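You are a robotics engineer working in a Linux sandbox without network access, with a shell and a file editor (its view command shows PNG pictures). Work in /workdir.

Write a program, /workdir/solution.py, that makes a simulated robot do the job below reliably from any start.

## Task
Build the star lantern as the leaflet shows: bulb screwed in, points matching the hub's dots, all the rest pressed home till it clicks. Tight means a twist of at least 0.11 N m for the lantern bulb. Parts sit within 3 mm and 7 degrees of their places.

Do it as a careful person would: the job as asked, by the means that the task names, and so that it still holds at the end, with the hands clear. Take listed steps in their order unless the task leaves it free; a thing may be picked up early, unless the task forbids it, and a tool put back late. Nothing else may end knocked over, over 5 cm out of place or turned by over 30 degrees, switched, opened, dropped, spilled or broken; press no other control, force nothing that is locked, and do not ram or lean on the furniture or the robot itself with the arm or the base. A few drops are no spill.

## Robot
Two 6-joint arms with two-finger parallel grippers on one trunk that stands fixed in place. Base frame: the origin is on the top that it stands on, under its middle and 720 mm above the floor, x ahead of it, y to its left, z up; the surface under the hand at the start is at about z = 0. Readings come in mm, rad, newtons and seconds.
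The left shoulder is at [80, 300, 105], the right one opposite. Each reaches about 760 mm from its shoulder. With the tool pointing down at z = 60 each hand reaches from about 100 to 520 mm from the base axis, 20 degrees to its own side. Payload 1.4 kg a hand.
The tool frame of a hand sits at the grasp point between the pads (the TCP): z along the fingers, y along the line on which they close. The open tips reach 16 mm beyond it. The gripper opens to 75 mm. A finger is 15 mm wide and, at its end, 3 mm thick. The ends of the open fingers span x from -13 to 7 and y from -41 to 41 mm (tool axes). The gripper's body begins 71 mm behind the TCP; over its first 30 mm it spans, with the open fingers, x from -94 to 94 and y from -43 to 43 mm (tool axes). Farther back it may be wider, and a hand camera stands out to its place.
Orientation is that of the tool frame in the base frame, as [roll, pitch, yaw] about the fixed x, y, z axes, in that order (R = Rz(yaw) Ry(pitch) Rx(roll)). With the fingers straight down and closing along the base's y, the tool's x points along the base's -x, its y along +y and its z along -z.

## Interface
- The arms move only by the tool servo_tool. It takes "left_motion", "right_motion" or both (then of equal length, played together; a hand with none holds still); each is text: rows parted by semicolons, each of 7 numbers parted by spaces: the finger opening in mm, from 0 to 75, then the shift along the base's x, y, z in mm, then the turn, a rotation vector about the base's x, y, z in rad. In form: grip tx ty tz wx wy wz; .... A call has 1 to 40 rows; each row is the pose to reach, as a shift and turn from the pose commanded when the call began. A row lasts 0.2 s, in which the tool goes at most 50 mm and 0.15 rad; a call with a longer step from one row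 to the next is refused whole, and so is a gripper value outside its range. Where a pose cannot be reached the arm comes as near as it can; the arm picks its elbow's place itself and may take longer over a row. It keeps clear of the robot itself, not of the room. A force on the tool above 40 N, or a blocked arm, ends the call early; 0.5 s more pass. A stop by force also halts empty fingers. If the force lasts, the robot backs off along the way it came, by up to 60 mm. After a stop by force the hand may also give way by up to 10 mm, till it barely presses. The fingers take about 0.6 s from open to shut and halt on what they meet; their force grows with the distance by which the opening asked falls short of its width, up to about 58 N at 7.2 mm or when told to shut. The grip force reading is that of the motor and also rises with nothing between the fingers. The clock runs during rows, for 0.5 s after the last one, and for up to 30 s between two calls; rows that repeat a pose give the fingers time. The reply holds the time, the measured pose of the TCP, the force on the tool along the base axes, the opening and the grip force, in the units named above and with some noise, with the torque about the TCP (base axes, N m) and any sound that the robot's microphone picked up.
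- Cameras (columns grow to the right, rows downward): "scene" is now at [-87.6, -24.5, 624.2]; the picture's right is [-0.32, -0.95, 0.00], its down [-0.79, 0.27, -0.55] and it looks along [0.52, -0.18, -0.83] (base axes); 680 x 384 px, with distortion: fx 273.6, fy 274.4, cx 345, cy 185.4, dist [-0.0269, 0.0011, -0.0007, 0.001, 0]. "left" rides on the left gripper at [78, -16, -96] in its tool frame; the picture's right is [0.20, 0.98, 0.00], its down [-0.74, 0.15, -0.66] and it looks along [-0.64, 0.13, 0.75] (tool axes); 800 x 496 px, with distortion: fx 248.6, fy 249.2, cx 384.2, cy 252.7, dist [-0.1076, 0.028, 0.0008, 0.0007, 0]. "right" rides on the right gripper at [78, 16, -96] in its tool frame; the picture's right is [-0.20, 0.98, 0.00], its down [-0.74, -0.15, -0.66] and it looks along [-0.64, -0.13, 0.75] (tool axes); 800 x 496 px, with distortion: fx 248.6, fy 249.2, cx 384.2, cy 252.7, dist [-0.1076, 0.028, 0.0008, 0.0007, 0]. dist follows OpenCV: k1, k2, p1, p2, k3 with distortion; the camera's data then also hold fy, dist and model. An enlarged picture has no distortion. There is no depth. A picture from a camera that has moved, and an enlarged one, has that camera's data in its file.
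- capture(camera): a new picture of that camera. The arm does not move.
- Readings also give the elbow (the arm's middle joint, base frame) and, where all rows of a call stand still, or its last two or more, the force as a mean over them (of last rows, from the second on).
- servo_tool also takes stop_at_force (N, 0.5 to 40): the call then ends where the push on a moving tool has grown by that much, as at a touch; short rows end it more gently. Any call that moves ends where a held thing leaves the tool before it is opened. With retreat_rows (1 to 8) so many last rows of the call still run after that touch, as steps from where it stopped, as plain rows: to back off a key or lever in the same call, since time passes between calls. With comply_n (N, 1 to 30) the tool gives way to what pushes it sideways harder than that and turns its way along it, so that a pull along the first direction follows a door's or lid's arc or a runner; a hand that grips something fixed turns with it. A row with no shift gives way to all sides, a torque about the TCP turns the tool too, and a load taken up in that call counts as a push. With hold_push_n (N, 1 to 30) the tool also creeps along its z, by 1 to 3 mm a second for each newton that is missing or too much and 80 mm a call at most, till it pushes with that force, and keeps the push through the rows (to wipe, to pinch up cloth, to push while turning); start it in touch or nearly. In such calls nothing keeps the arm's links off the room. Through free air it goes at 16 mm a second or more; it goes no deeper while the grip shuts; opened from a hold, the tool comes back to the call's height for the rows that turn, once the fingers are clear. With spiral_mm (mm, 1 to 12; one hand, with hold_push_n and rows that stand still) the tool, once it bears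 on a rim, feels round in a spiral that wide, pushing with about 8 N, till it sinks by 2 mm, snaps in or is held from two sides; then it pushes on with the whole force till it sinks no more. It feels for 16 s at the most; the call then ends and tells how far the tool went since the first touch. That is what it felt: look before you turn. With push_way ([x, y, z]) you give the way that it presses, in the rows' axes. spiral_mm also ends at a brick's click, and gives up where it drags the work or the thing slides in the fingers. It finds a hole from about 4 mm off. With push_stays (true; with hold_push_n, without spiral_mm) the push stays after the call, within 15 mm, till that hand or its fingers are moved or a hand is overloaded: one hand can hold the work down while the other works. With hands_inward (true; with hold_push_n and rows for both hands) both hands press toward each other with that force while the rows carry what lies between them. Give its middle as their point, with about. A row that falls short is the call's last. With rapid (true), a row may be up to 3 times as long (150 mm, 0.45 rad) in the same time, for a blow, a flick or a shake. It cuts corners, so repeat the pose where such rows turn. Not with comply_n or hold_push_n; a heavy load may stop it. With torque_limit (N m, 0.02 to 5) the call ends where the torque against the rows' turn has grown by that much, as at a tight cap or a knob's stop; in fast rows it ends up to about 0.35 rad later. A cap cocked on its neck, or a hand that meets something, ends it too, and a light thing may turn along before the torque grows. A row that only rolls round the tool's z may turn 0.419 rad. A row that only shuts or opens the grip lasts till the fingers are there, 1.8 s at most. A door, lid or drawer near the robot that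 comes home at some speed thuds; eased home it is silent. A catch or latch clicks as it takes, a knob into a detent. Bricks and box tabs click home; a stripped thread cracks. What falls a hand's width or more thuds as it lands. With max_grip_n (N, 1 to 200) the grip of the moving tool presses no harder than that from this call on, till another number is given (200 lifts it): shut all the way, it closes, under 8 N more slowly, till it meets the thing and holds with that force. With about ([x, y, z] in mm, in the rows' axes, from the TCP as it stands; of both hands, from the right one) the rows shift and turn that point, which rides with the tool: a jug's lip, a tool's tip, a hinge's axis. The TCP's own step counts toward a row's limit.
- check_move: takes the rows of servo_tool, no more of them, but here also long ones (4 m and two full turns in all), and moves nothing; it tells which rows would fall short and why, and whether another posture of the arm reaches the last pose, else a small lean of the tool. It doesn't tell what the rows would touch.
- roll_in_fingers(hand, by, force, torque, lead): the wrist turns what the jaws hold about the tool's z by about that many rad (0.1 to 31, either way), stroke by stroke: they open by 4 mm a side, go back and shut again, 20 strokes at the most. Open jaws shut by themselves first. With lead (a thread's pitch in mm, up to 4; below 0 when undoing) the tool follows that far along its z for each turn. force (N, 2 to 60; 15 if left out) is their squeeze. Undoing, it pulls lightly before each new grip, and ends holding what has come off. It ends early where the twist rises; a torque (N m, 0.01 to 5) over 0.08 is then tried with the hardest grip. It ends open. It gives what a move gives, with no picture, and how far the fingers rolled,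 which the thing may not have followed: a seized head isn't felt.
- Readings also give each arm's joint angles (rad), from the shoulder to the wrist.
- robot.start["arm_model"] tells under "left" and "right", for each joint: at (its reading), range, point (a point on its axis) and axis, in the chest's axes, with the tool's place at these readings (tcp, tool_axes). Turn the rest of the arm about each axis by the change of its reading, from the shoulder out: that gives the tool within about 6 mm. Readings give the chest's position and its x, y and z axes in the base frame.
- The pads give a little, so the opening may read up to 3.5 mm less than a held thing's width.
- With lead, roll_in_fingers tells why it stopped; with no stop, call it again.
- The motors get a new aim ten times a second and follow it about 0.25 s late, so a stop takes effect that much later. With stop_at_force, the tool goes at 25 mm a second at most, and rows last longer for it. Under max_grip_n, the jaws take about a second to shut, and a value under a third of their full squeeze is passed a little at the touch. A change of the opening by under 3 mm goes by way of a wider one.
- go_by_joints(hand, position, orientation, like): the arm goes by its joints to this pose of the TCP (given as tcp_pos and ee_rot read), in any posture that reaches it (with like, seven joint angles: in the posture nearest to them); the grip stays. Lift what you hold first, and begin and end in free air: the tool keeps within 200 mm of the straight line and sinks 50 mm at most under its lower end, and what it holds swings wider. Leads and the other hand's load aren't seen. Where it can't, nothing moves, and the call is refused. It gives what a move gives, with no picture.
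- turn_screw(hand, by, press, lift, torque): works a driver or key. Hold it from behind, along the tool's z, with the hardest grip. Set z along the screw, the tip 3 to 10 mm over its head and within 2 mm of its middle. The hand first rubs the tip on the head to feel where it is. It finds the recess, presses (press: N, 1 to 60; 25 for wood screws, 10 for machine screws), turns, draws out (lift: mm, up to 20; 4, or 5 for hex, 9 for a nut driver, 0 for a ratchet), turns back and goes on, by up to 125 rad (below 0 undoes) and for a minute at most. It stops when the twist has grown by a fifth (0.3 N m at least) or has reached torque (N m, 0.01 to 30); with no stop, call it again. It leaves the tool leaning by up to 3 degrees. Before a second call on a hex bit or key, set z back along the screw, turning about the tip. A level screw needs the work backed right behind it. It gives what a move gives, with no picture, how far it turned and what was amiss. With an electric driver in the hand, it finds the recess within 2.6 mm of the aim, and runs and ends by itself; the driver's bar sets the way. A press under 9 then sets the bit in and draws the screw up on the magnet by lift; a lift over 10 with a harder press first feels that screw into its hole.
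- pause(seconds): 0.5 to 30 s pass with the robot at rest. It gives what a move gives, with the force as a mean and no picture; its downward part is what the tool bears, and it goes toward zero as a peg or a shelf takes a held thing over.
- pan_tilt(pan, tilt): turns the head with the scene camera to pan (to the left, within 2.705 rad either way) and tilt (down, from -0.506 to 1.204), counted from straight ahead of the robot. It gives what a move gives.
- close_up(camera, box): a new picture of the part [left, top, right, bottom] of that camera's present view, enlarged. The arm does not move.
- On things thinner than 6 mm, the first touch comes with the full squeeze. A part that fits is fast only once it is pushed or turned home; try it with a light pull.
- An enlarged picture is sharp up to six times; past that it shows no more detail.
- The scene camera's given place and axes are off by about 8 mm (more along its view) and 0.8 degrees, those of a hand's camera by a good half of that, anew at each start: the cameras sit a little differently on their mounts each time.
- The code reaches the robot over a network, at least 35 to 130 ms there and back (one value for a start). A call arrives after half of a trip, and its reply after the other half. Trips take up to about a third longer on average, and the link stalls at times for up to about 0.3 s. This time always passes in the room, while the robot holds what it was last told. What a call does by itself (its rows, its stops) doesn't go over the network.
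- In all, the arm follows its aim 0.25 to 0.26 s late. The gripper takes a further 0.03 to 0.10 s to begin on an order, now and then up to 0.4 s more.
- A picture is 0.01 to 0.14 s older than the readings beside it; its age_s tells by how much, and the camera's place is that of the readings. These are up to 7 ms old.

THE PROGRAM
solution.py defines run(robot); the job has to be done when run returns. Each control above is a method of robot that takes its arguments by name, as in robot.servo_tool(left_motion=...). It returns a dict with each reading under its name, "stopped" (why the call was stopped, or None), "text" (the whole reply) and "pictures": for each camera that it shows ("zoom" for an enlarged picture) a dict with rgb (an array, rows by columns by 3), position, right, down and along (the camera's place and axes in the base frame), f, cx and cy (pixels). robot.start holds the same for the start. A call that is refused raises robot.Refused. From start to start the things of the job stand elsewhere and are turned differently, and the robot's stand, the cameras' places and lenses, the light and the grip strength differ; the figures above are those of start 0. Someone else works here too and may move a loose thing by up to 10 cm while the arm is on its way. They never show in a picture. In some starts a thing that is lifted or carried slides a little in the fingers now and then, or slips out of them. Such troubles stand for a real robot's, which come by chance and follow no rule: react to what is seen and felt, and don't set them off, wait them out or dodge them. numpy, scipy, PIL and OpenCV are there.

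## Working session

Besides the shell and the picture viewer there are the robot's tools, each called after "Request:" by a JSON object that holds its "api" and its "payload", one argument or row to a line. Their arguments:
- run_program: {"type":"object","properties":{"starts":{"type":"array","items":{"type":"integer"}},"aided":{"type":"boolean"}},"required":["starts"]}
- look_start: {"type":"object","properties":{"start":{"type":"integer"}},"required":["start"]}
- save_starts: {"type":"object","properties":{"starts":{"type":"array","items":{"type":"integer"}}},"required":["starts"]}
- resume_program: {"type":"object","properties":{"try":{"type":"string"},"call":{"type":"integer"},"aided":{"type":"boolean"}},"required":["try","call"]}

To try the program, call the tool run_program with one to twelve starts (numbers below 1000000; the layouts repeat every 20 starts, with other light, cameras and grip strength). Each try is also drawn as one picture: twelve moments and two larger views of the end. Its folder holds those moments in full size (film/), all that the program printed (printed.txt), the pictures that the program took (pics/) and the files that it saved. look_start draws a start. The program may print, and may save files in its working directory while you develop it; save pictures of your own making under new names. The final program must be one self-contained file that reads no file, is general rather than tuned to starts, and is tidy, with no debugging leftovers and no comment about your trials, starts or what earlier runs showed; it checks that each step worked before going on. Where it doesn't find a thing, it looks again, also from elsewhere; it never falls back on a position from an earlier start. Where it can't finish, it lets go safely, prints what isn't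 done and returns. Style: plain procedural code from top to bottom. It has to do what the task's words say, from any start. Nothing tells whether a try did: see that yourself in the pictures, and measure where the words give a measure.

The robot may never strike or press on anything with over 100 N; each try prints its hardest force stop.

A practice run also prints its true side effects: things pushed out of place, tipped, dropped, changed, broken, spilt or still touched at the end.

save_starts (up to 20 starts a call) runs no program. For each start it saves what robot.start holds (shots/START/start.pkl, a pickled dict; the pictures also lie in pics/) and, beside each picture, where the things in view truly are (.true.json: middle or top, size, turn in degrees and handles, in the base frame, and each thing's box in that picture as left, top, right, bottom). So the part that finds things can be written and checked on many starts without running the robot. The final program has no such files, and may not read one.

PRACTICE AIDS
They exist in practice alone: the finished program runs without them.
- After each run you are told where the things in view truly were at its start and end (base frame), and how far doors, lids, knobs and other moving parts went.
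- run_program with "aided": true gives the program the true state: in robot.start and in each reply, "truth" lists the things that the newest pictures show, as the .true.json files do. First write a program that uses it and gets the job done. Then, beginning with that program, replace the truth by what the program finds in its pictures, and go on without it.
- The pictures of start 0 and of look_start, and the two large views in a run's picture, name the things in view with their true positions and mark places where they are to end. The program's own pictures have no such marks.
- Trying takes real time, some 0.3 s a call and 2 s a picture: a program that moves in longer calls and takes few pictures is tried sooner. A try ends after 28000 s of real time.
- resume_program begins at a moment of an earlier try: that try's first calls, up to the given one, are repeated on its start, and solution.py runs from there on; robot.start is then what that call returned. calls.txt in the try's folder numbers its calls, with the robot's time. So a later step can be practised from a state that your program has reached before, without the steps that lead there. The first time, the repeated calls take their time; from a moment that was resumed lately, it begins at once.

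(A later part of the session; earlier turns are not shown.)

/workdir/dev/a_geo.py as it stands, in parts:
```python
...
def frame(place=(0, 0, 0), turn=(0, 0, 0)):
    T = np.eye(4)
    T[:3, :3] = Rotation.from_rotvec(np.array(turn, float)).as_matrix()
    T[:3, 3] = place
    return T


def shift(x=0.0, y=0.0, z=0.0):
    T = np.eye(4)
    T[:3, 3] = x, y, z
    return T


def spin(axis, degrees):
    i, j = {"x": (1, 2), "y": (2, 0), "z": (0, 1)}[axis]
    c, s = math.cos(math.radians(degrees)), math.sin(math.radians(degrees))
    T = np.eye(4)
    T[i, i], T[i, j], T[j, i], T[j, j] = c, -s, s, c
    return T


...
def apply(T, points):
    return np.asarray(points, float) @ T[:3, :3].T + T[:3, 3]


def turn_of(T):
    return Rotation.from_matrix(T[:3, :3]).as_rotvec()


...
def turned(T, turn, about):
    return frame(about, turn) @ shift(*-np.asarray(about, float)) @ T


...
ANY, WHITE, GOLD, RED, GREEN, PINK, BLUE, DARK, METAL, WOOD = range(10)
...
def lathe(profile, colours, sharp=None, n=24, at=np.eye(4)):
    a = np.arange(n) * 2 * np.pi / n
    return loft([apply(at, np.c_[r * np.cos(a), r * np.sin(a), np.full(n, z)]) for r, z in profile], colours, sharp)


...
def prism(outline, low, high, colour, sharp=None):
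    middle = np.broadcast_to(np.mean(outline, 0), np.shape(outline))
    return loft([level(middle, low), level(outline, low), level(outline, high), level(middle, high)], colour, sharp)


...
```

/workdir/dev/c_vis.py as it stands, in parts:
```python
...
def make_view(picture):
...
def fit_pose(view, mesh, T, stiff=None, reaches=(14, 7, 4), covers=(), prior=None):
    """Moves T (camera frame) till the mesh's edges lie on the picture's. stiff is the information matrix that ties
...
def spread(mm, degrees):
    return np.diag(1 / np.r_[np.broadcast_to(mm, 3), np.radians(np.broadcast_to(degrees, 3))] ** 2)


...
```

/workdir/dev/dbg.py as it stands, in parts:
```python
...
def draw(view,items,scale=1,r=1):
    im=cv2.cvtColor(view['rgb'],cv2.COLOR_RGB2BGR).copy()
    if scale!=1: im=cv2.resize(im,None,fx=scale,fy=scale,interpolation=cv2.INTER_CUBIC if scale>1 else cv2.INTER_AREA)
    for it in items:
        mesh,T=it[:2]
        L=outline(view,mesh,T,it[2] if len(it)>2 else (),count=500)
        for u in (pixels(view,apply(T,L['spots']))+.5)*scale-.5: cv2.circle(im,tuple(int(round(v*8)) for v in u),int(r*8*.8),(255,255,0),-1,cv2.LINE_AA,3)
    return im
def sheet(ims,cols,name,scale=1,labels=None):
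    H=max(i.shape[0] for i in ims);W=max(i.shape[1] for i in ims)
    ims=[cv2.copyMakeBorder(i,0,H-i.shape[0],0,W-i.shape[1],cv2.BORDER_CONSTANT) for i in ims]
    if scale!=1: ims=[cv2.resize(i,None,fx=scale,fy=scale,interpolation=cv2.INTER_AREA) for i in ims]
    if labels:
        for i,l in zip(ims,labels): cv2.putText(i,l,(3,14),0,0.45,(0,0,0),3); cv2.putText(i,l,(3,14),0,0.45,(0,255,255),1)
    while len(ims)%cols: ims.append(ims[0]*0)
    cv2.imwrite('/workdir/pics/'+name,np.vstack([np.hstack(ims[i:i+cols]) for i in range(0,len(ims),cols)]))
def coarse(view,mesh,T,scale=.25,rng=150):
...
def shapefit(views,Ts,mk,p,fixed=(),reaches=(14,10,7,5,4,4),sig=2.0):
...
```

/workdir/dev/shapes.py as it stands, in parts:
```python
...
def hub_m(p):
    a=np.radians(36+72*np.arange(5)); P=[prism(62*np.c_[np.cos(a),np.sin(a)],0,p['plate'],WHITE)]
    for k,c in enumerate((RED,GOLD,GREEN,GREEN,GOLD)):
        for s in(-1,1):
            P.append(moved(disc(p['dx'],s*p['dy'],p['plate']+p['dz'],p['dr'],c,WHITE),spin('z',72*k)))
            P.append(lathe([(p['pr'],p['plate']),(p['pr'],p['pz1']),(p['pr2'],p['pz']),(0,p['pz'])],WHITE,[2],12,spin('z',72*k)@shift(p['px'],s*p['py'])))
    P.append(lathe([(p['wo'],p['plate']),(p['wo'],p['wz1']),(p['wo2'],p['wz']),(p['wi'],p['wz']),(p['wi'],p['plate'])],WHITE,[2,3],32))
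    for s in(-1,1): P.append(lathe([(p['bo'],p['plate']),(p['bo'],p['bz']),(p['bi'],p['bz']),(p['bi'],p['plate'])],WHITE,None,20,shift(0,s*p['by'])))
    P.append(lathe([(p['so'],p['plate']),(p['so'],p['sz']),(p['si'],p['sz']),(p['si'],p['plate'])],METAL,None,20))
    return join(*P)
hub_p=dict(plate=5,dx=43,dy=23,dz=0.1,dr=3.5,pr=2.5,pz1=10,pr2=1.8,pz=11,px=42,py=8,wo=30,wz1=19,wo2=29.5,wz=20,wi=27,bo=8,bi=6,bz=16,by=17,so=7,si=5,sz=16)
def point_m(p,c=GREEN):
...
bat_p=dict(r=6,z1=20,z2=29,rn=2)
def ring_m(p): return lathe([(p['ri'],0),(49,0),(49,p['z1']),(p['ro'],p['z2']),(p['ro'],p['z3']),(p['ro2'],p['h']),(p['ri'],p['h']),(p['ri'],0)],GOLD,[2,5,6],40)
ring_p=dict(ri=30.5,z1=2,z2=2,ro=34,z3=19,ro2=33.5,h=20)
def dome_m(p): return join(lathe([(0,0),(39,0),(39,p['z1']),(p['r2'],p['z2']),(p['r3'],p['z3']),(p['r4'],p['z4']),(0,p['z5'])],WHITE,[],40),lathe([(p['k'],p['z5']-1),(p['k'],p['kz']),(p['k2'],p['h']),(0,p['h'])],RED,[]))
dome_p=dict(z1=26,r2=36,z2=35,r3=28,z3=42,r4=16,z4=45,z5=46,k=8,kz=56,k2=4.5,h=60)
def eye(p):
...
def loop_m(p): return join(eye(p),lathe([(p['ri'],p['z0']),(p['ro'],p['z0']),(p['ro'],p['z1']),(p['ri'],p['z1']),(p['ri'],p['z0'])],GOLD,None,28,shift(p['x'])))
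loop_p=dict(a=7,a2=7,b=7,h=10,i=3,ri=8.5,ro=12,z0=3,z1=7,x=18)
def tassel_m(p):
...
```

View /workdir/pics/a.png

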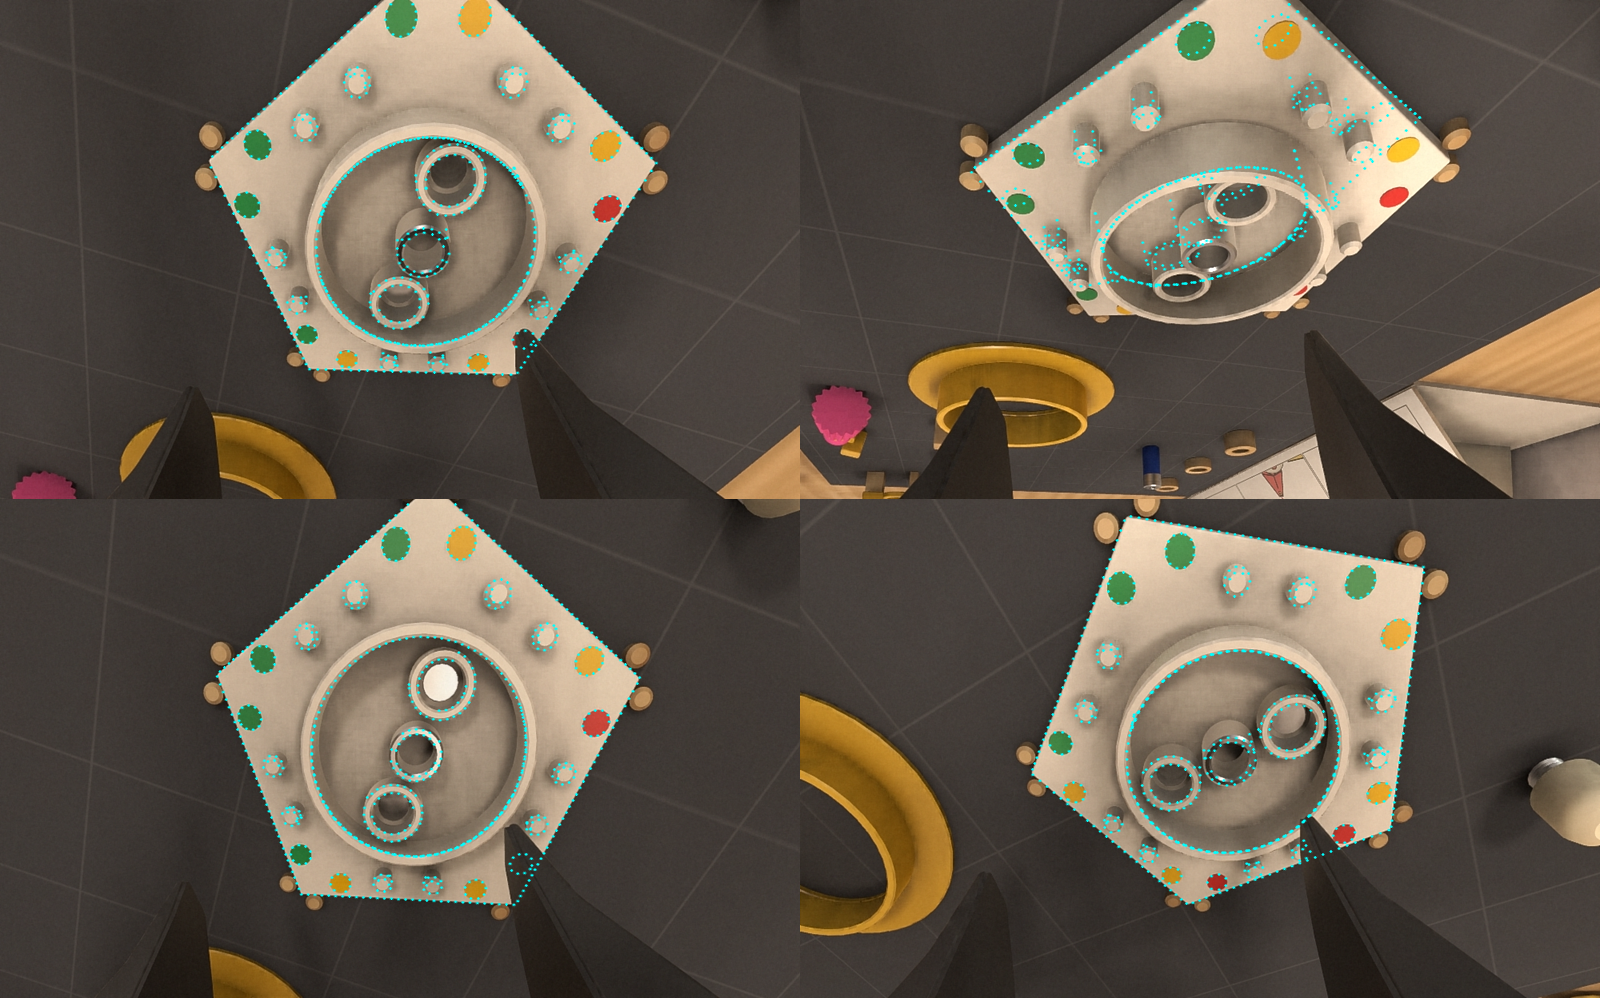

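```bash
cd /workdir/dev; cat > fit_hub.py <<'E'
from dbg import *; from shapes import *; import pickle,time
L=[l for l in pickle.load(open('/workdir/runs/005_start0/log.pkl','rb')) if l[1].startswith('zoom')]
hub_p.update(dx=45.1,dy=22.55,dz=.3,dr=3.5,pr=3,pz1=12,pr2=2,pz=13,px=41.6,py=8,wo=32,wz1=19,wo2=31.5,wz=19.8,wi=29,bo=8.7,bi=6.3,bz=15,by=18.5,so=7,si=5.6,sz=18.4)
V=[make_view(l[2]) for l in L]; m=hub_m(hub_p); Ts=[]
for v in V:
    T,s=coarse(v,m,inv(v['pose'])@frame([381,-90,15],np.radians([3,-2,-2.5]))); T,q,_=fit_pose(v,m,T,spread(10,2),(30,24,14,7)); Ts.append(T)
p,Ts=shapefit(V,Ts,hub_m,hub_p,reaches=(7,6,5,4,4),fixed=['plate'],sig=.5)
pickle.dump((p,Ts),open('/workdir/dev/hubfit.pkl','wb'))
sheet([draw(v,[(hub_m(p),T)],2)[100:800,350:1300] for v,T in [list(zip(V,Ts))[i] for i in (1,4)]],2,'a.png')
for v,T,l in zip(V,Ts,L):
    W=v['pose']@T; tcp=np.array(l[3]['right_tcp_pos']); C=shift(383,-100,9)@inv(W)
    print((apply(C,tcp)-tcp).round(1),np.degrees(turn_of(C)).round(1),np.round(l[3]['right_joint angles'],2))
E
python3 fit_hub.py
cat > fit_parts.py <<'E'
from dbg import *; from shapes import *; import pickle,time,sys
L=[l for l in pickle.load(open('/workdir/runs/005_start4/log.pkl','rb')) if l[1].startswith('zoom')]
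S={'lantern bulb':(bulb_m,bulb_p,shift(180,-111,9),['z6']),'short battery':(bat_m,bat_p,shift(454,-218,9),[]),'locking ring':(ring_m,ring_p,shift(359,-191,9),[]),'lantern dome':(dome_m,dome_p,shift(389,-332,9),[]),
'tassel':(tassel_m,tassel_p,shift(327,-492,9)@spin('z',-14+90)@spin('y',-11)@shift(-29,0,3),['x5']),'hanging loop':(loop_m,loop_p,shift(226-11.5,-380,25),['x']),
'red star point':(lambda p:point_m(p,RED),point_p,shift(398,180,9)@spin('z',99)@shift(-28.5),['w']),'yellow star point':(lambda p:point_m(p,GOLD),point_p,shift(288,167,9)@spin('z',-25)@shift(-28.5),['w'])}
ims=[]
for n,(mk,p,W,fx) in S.items():
    V=[make_view(l[2]) for l in L if l[0]==n]; m=mk(p); Ts=[]
    for v in V:
        best=None
        for yaw in (0,180) if n=='tassel' or 'point' in n else (0,):
          for r in ([0,0,0],[3,0,0],[-3,0,0],[0,3,0],[0,-3,0]):
            c=apply(W,m['points']).mean(0)
            T,s=coarse(v,m,inv(v['pose'])@turned(turned(W,[0,0,np.radians(yaw)],c),np.radians(r),c),rng=220); T,q,_=fit_pose(v,m,T,spread(10,3),(30,24,14,7))
            if best is None or q+s>best[0]: best=q+s,T,yaw
        Ts.append(best[1]); ims.append(draw(v,[(m,best[1])],1,1.6))
    pickle.dump(Ts,open(f'/workdir/dev/T_{n}.pkl','wb'))
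sheet(ims[:16],4,'b.png',.6); sheet(ims[16:],4,'c.png',.6)
E
python3 fit_parts.py
```

```text
dx=45.17(0.02) dy=22.58(0.02) dz=0.28(0.05) dr=3.57(0.02) pr=2.98(0.04) pz1=11.88(0.12) pr2=2.04(0.03) pz=12.69(0.06) px=41.65(0.03) py=8.03(0.03) wo=32.13(0.09) wz1=19.00(0.50) wo2=32.15(0.03) wz=19.59(0.04) wi=29.08(0.02) bo=8.69(0.03) bi=6.32(0.04) bz=14.84(0.06) by=18.51(0.03) so=7.04(0.04) si=5.73(0.05) sz=18.25(0.07) Q [0.66 0.63 0.68 0.67 0.53 0.62 0.5  0.57 0.5  0.63 0.56 0.69]
[  0.5 -10.4  -9.1] [-3.2  3.1  2.5] [0.43 0.36 0.   1.56 1.22 1.57 1.53]
[  6.5 -15.   -3.9] [-4.2  2.7  2.2] [0.73 0.43 0.   1.48 1.35 2.04 1.86]
[-1.  -4.5 -8.9] [-2.6  2.7  2.9] [0.27 0.42 0.   1.57 1.21 1.32 1.36]
[ 5.3 -9.2 -6.5] [-3.1  2.6  2.4] [0.43 0.52 0.   1.35 1.27 1.55 0.76]
[  8.2 -13.9  -8.3] [-4.9  2.6  1.9] [0.67 0.19 0.   1.84 0.86 1.98 0.93]
[ 7.  -5.6 -5.1] [-3.5  2.1  2.7] [ 0.52  0.64  0.    1.14  1.37  1.57 -0.04]
[  7.4  -5.  -11.6] [-4.3  2.   1.9] [ 0.51  0.1   0.    1.98  0.61  1.56 -0.05]
[ 7.3 -4.7 -5.6] [-3.3  1.9  2.5] [ 0.62  0.62  0.    1.18  1.37  1.57 -0.81]
[  3.3   1.1 -10.1] [-3.2  1.8  2.1] [ 0.4   0.29  0.    1.73  0.88  1.18 -0.98]
[ 4.2 -4.4 -7.3] [-3.4  1.7  2.5] [ 0.68  0.5   0.    1.36  1.29  1.57 -1.54]
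[ 0.2  2.7 -6. ] [-2.2  1.5  2.6] [ 0.41  0.56  0.    1.3   1.39  1.12 -1.84]
[ 8.6 -5.7 -6.3] [-4.   1.7  2.5] [ 0.83  0.55  0.    1.38  1.28  1.83 -1.36]
```

View /workdir/pics/a.png

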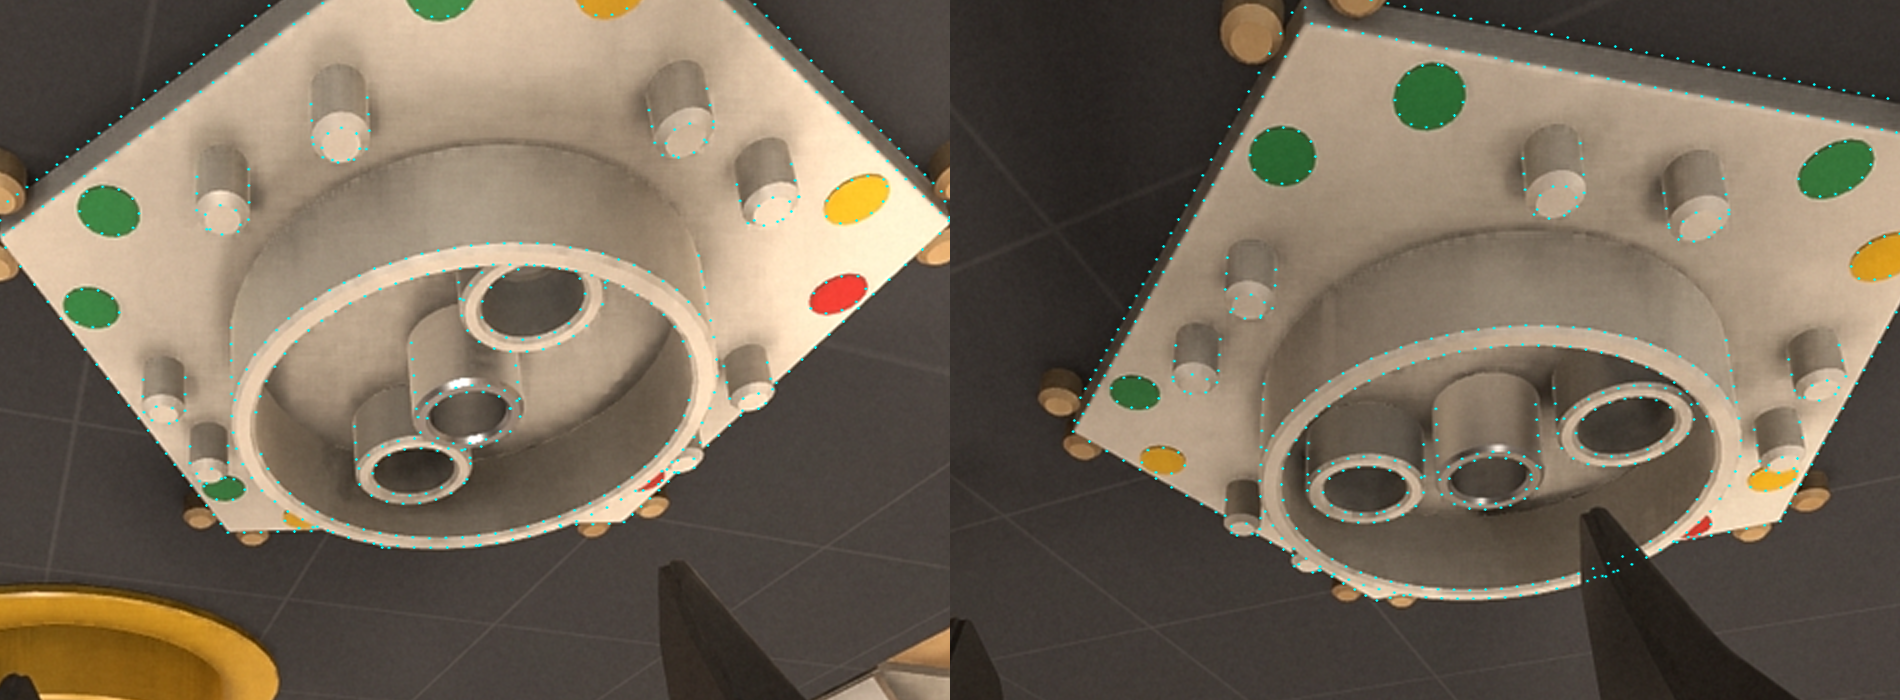

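View /workdir/pics/b.png

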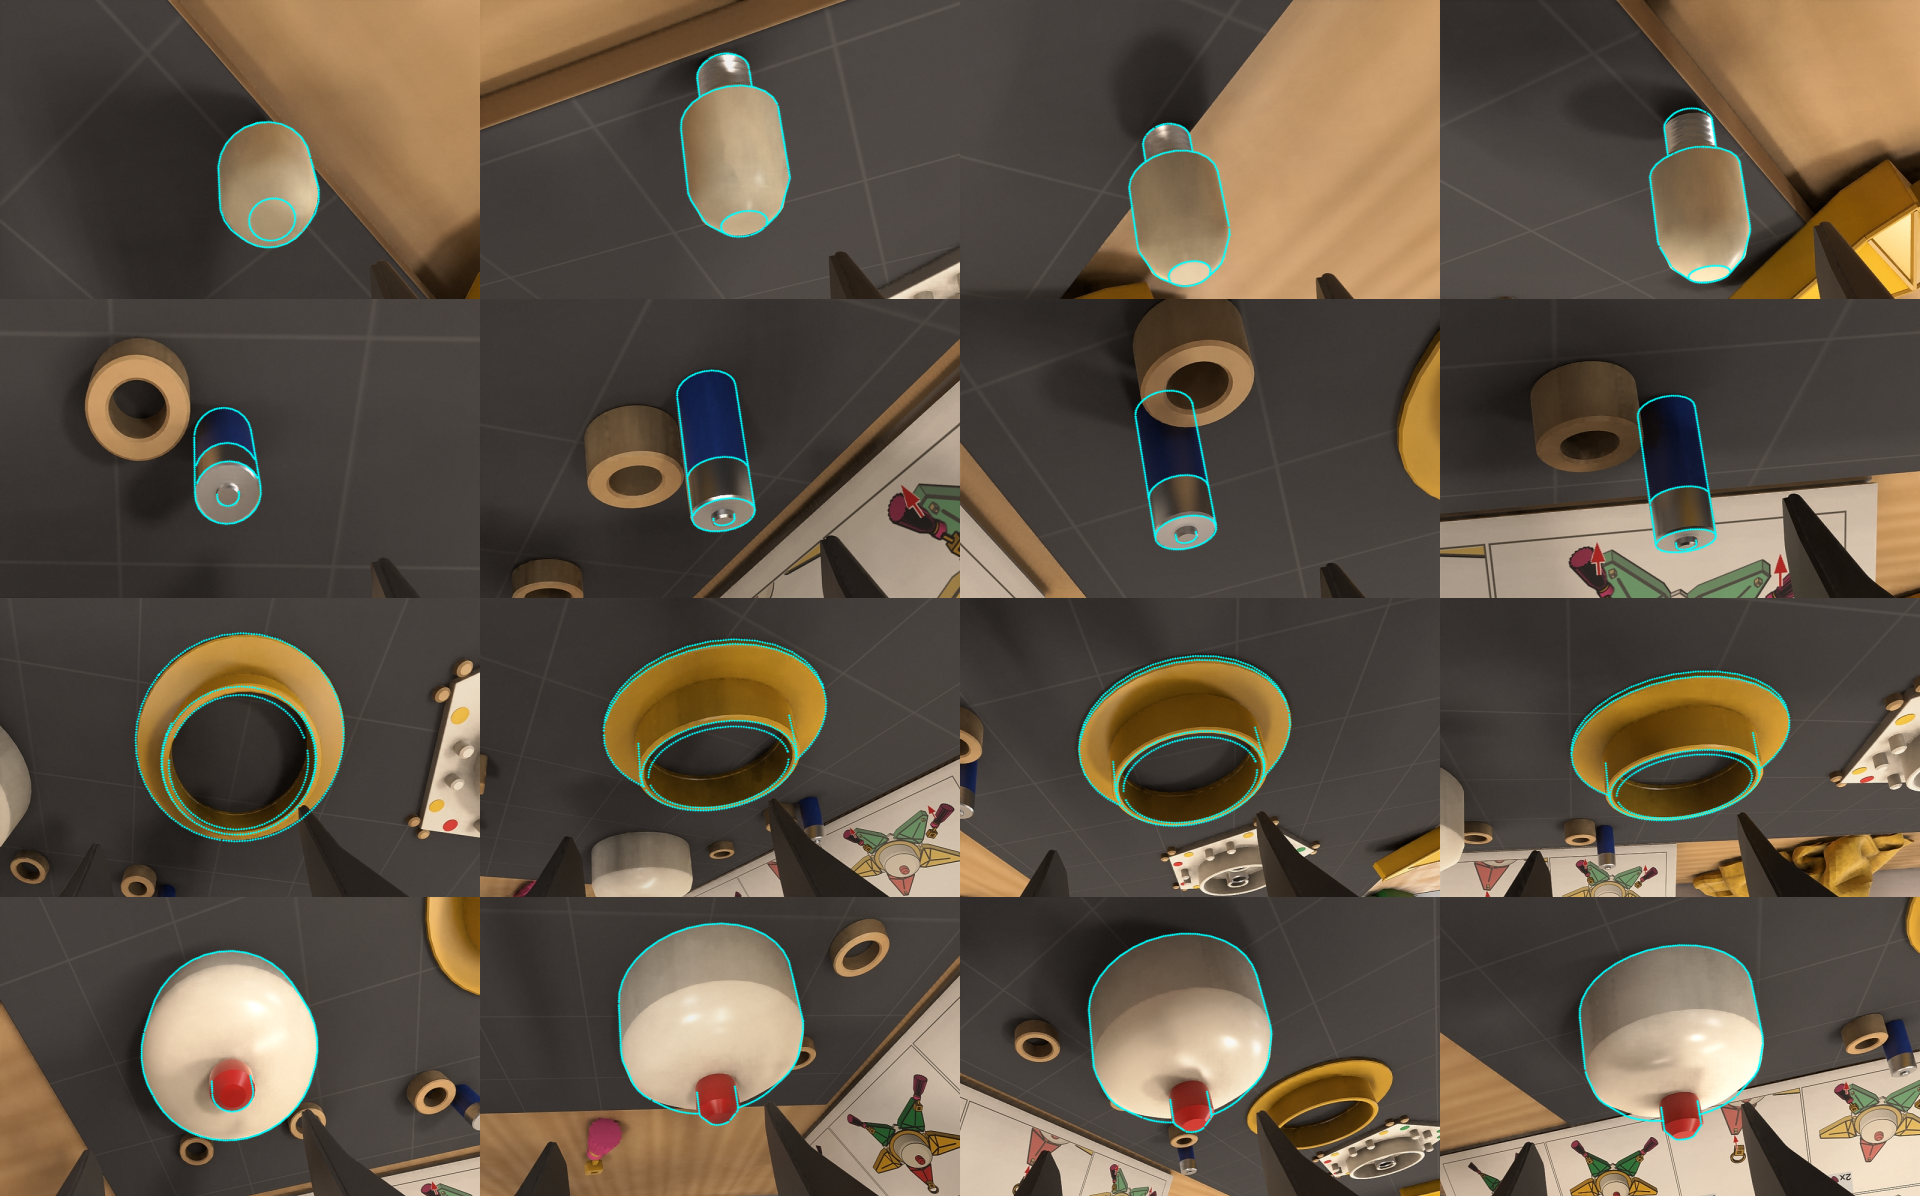

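View /workdir/pics/c.png

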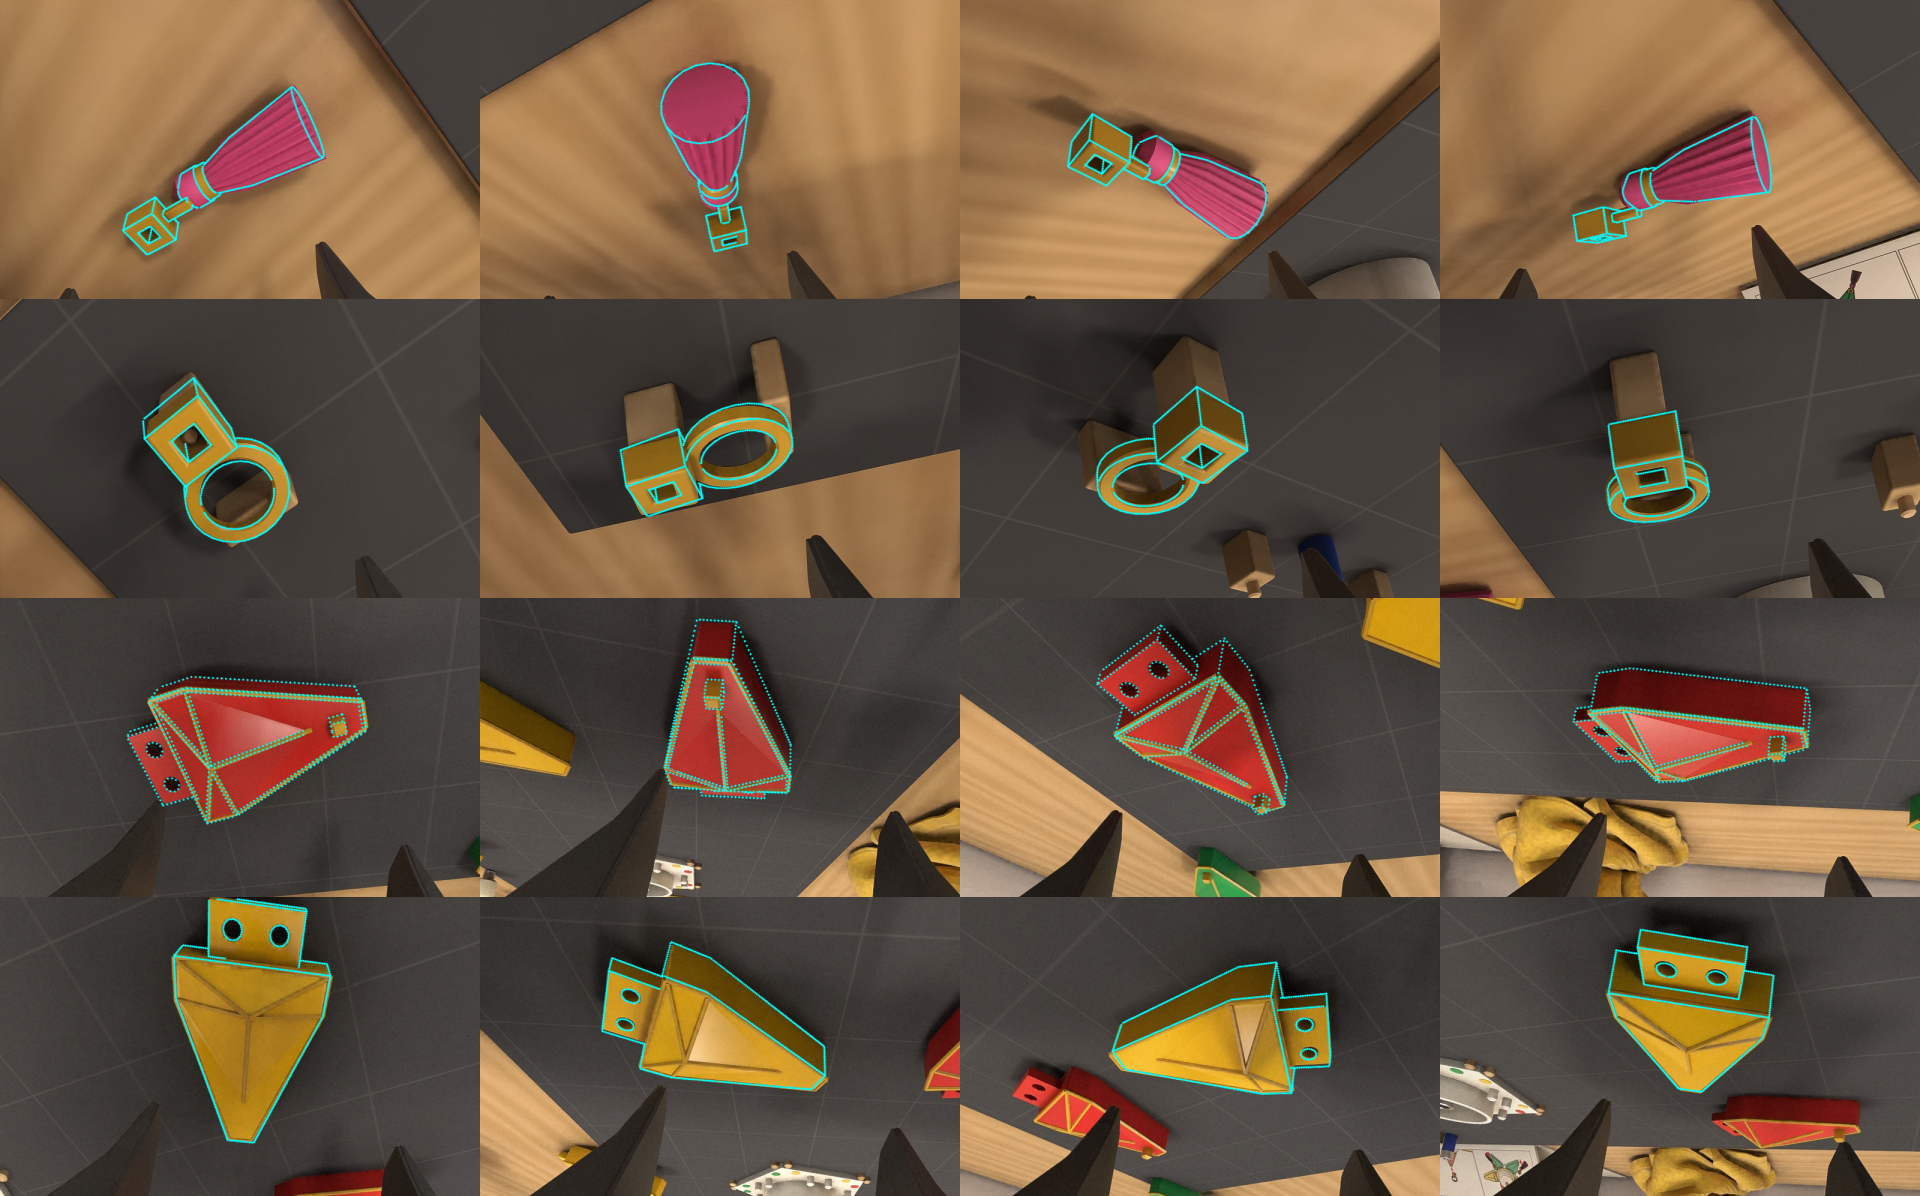

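```bash
cd /workdir/dev; python3 - <<'E'
s=open('shapes.py').read()
s=s.replace("P=[prism(62*np.c_[np.cos(a),np.sin(a)],0,p['plate'],WHITE)]","P=[prism(p['R']*np.c_[np.cos(a),np.sin(a)],p['bot'],p['plate'],WHITE)]")
s=s.replace("hub_p=dict(plate=5,","hub_p=dict(R=61.8,bot=1,plate=5,")
s=s.replace("lathe([(p['ri'],0),(49,0),(49,p['z1']),(p['ro'],p['z2']),(p['ro'],p['z3']),(p['ro2'],p['h']),(p['ri'],p['h']),(p['ri'],0)],GOLD,[2,5,6],40)","lathe([(40,0),(49,0),(49,p['z1']),(p['ro'],p['z1']),(p['ro'],p['h']),(p['ri'],p['h']),(p['ri'],p['zb']),(40,0)],GOLD,[2,4,5],40)")
s=s.replace("ring_p=dict(ri=30.5,z1=2,z2=2,ro=34,z3=19,ro2=33.5,h=20)","ring_p=dict(ri=32.3,z1=2.5,ro=35,h=20,zb=0.5)")
s=s.replace("(0,p['z5'])],WHITE,[],40),lathe([(p['k'],p['z5']-1),(p['k'],p['kz']),(p['k2'],p['h']),(0,p['h'])],RED,[]))","(0,p['z5'])],WHITE,[],40),lathe([(p['k']+.3,p['kb']),(p['k'],p['kb']),(p['k'],p['kz']),(p['k2'],p['h']),(0,p['h'])],[WHITE,RED,RED,RED],[1]))")
s=s.replace("dome_p=dict(","dome_p=dict(kb=46,")
s=s.replace("loop_p=dict(a=7,a2=7,b=7,h=10,i=3,ri=8.5","loop_p=dict(a=6.8,a2=6.8,b=6.8,h=10,i=2.8,ri=8.5")
open('shapes.py','w').write(s)
s=open('fit_hub.py').read().replace("fixed=['plate']","fixed=['plate','py','dx','dy']").replace("dx=45.1,dy=22.55","dx=45,dy=22.5").split("for v,T,l in")[0]
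open('fit_hub.py','w').write(s)
s=open('fit_parts.py').read()
s=s.replace("; ims.append(draw(v,[(m,best[1])],1,1.6))","")
s=s.replace("    pickle.dump(Ts,","    print(n); p,Ts=shapefit(V,Ts,mk,p,fx,reaches=(10,8,6,5,4,4),sig=1.0); ims+=[draw(v,[(mk(p),T)],1,1.2) for v,T in list(zip(V,Ts))[1:3]]\n    pickle.dump(Ts,")
s=s.replace("sheet(ims[:16],4,'b.png',.6); sheet(ims[16:],4,'c.png',.6)","sheet([i[:,100:700] for i in ims[4:]],4,'b.png',.8)")
open('fit_parts.py','w').write(s)
E
python3 fit_hub.py; python3 fit_parts.py
```

```text
R=61.81(0.03) bot=0.68(0.08) dz=0.35(0.05) dr=3.55(0.02) pr=2.96(0.04) pz1=11.90(0.12) pr2=2.04(0.03) pz=12.72(0.06) px=41.49(0.03) wo=32.03(0.06) wz1=19.01(0.49) wo2=32.03(0.03) wz=19.60(0.05) wi=28.97(0.03) bo=8.67(0.03) bi=6.30(0.04) bz=14.87(0.06) by=18.44(0.03) so=7.00(0.04) si=5.72(0.05) sz=18.27(0.07) Q [0.66 0.67 0.68 0.67 0.57 0.62 0.5  0.57 0.5  0.63 0.56 0.69]
lantern bulb
r0=2.91(0.25) r1=4.97(0.03) z1=1.74(0.17) z2=10.00(1.00) r3=6.00(1.00) z3=12.06(0.10) z4=25.96(0.18) r5=7.49(0.07) z5=30.99(0.12) r6=3.98(0.04) Q [0.69 0.75 0.6  0.77]
short battery
r=6.22(0.03) z1=19.61(0.07) z2=28.61(0.08) rn=2.31(0.06) Q [0.62 0.66 0.64 0.66]
locking ring
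ri=32.08(0.03) z1=1.79(0.05) ro=35.43(0.03) h=18.75(0.06) zb=-0.15(0.09) Q [0.73 0.82 0.81 0.75]
lantern dome
kb=44.26(0.23) z1=27.16(0.36) r2=36.93(0.13) z2=33.59(0.28) r3=27.06(0.76) z3=40.04(0.50) r4=15.94(0.97) z4=44.86(0.81) z5=46.00(1.00) k=8.74(0.06) kz=55.37(0.23) k2=4.68(0.43) h=59.40(0.29) Q [0.91 0.91 0.69 0.78]
tassel
a=6.53(0.13) a2=6.89(0.11) b=6.72(0.06) h=8.96(0.10) i=2.75(0.09) z=-4.74(0.14) sx=17.76(0.22) sw=1.87(0.11) s0=0.79(0.17) s1=3.73(0.16) x0=14.00(1.00) r0=3.00(1.00) r1=6.93(0.08) x1=15.27(0.15) x2=23.32(0.11) r2=6.17(0.10) x3=26.80(0.11) r3=6.02(0.10) r4=9.78(0.09) x4=37.85(0.43) r5=12.53(0.06) Q [0.77 0.51 0.61 0.54]
hanging loop
a=7.09(0.07) a2=7.33(0.06) b=7.16(0.04) h=9.22(0.06) i=2.87(0.04) ri=8.61(0.04) ro=12.44(0.05) z0=0.48(0.09) z1=3.45(0.09) Q [0.71 0.7  0.62 0.69]
red star point
x1=13.74(0.10) L=73.89(0.15) t=4.93(0.05) h=15.44(0.13) tl=17.28(0.09) tw=16.05(0.07) t0=5.33(0.15) t1=10.76(0.11) ax=13.83(0.10) az=25.07(0.12) ex=51.95(0.97) ez=16.30(0.27) wz=15.60(0.09) wr=0.96(0.01) gx=63.90(0.17) gw=2.56(0.05) gz=21.92(0.17) hx=9.28(0.10) hy=8.02(0.09) hr=3.34(0.06) in=-0.25(0.04) Q [0.79 0.63 0.75 0.73]
yellow star point
x1=15.47(0.23) L=75.88(0.28) t=6.00(0.09) h=15.59(0.09) tl=17.86(0.07) tw=16.03(0.05) t0=5.24(0.11) t1=10.72(0.10) ax=14.00(1.00) az=24.50(1.00) ex=52.00(1.00) ez=16.50(1.00) wz=16.20(1.00) wr=0.70(1.00) gx=64.00(1.00) gw=2.50(1.00) gz=23.00(1.00) hx=9.77(0.08) hy=7.88(0.06) hr=3.27(0.05) in=0.40(1.00) Q [0.61 0.81 0.75 0.71]
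```

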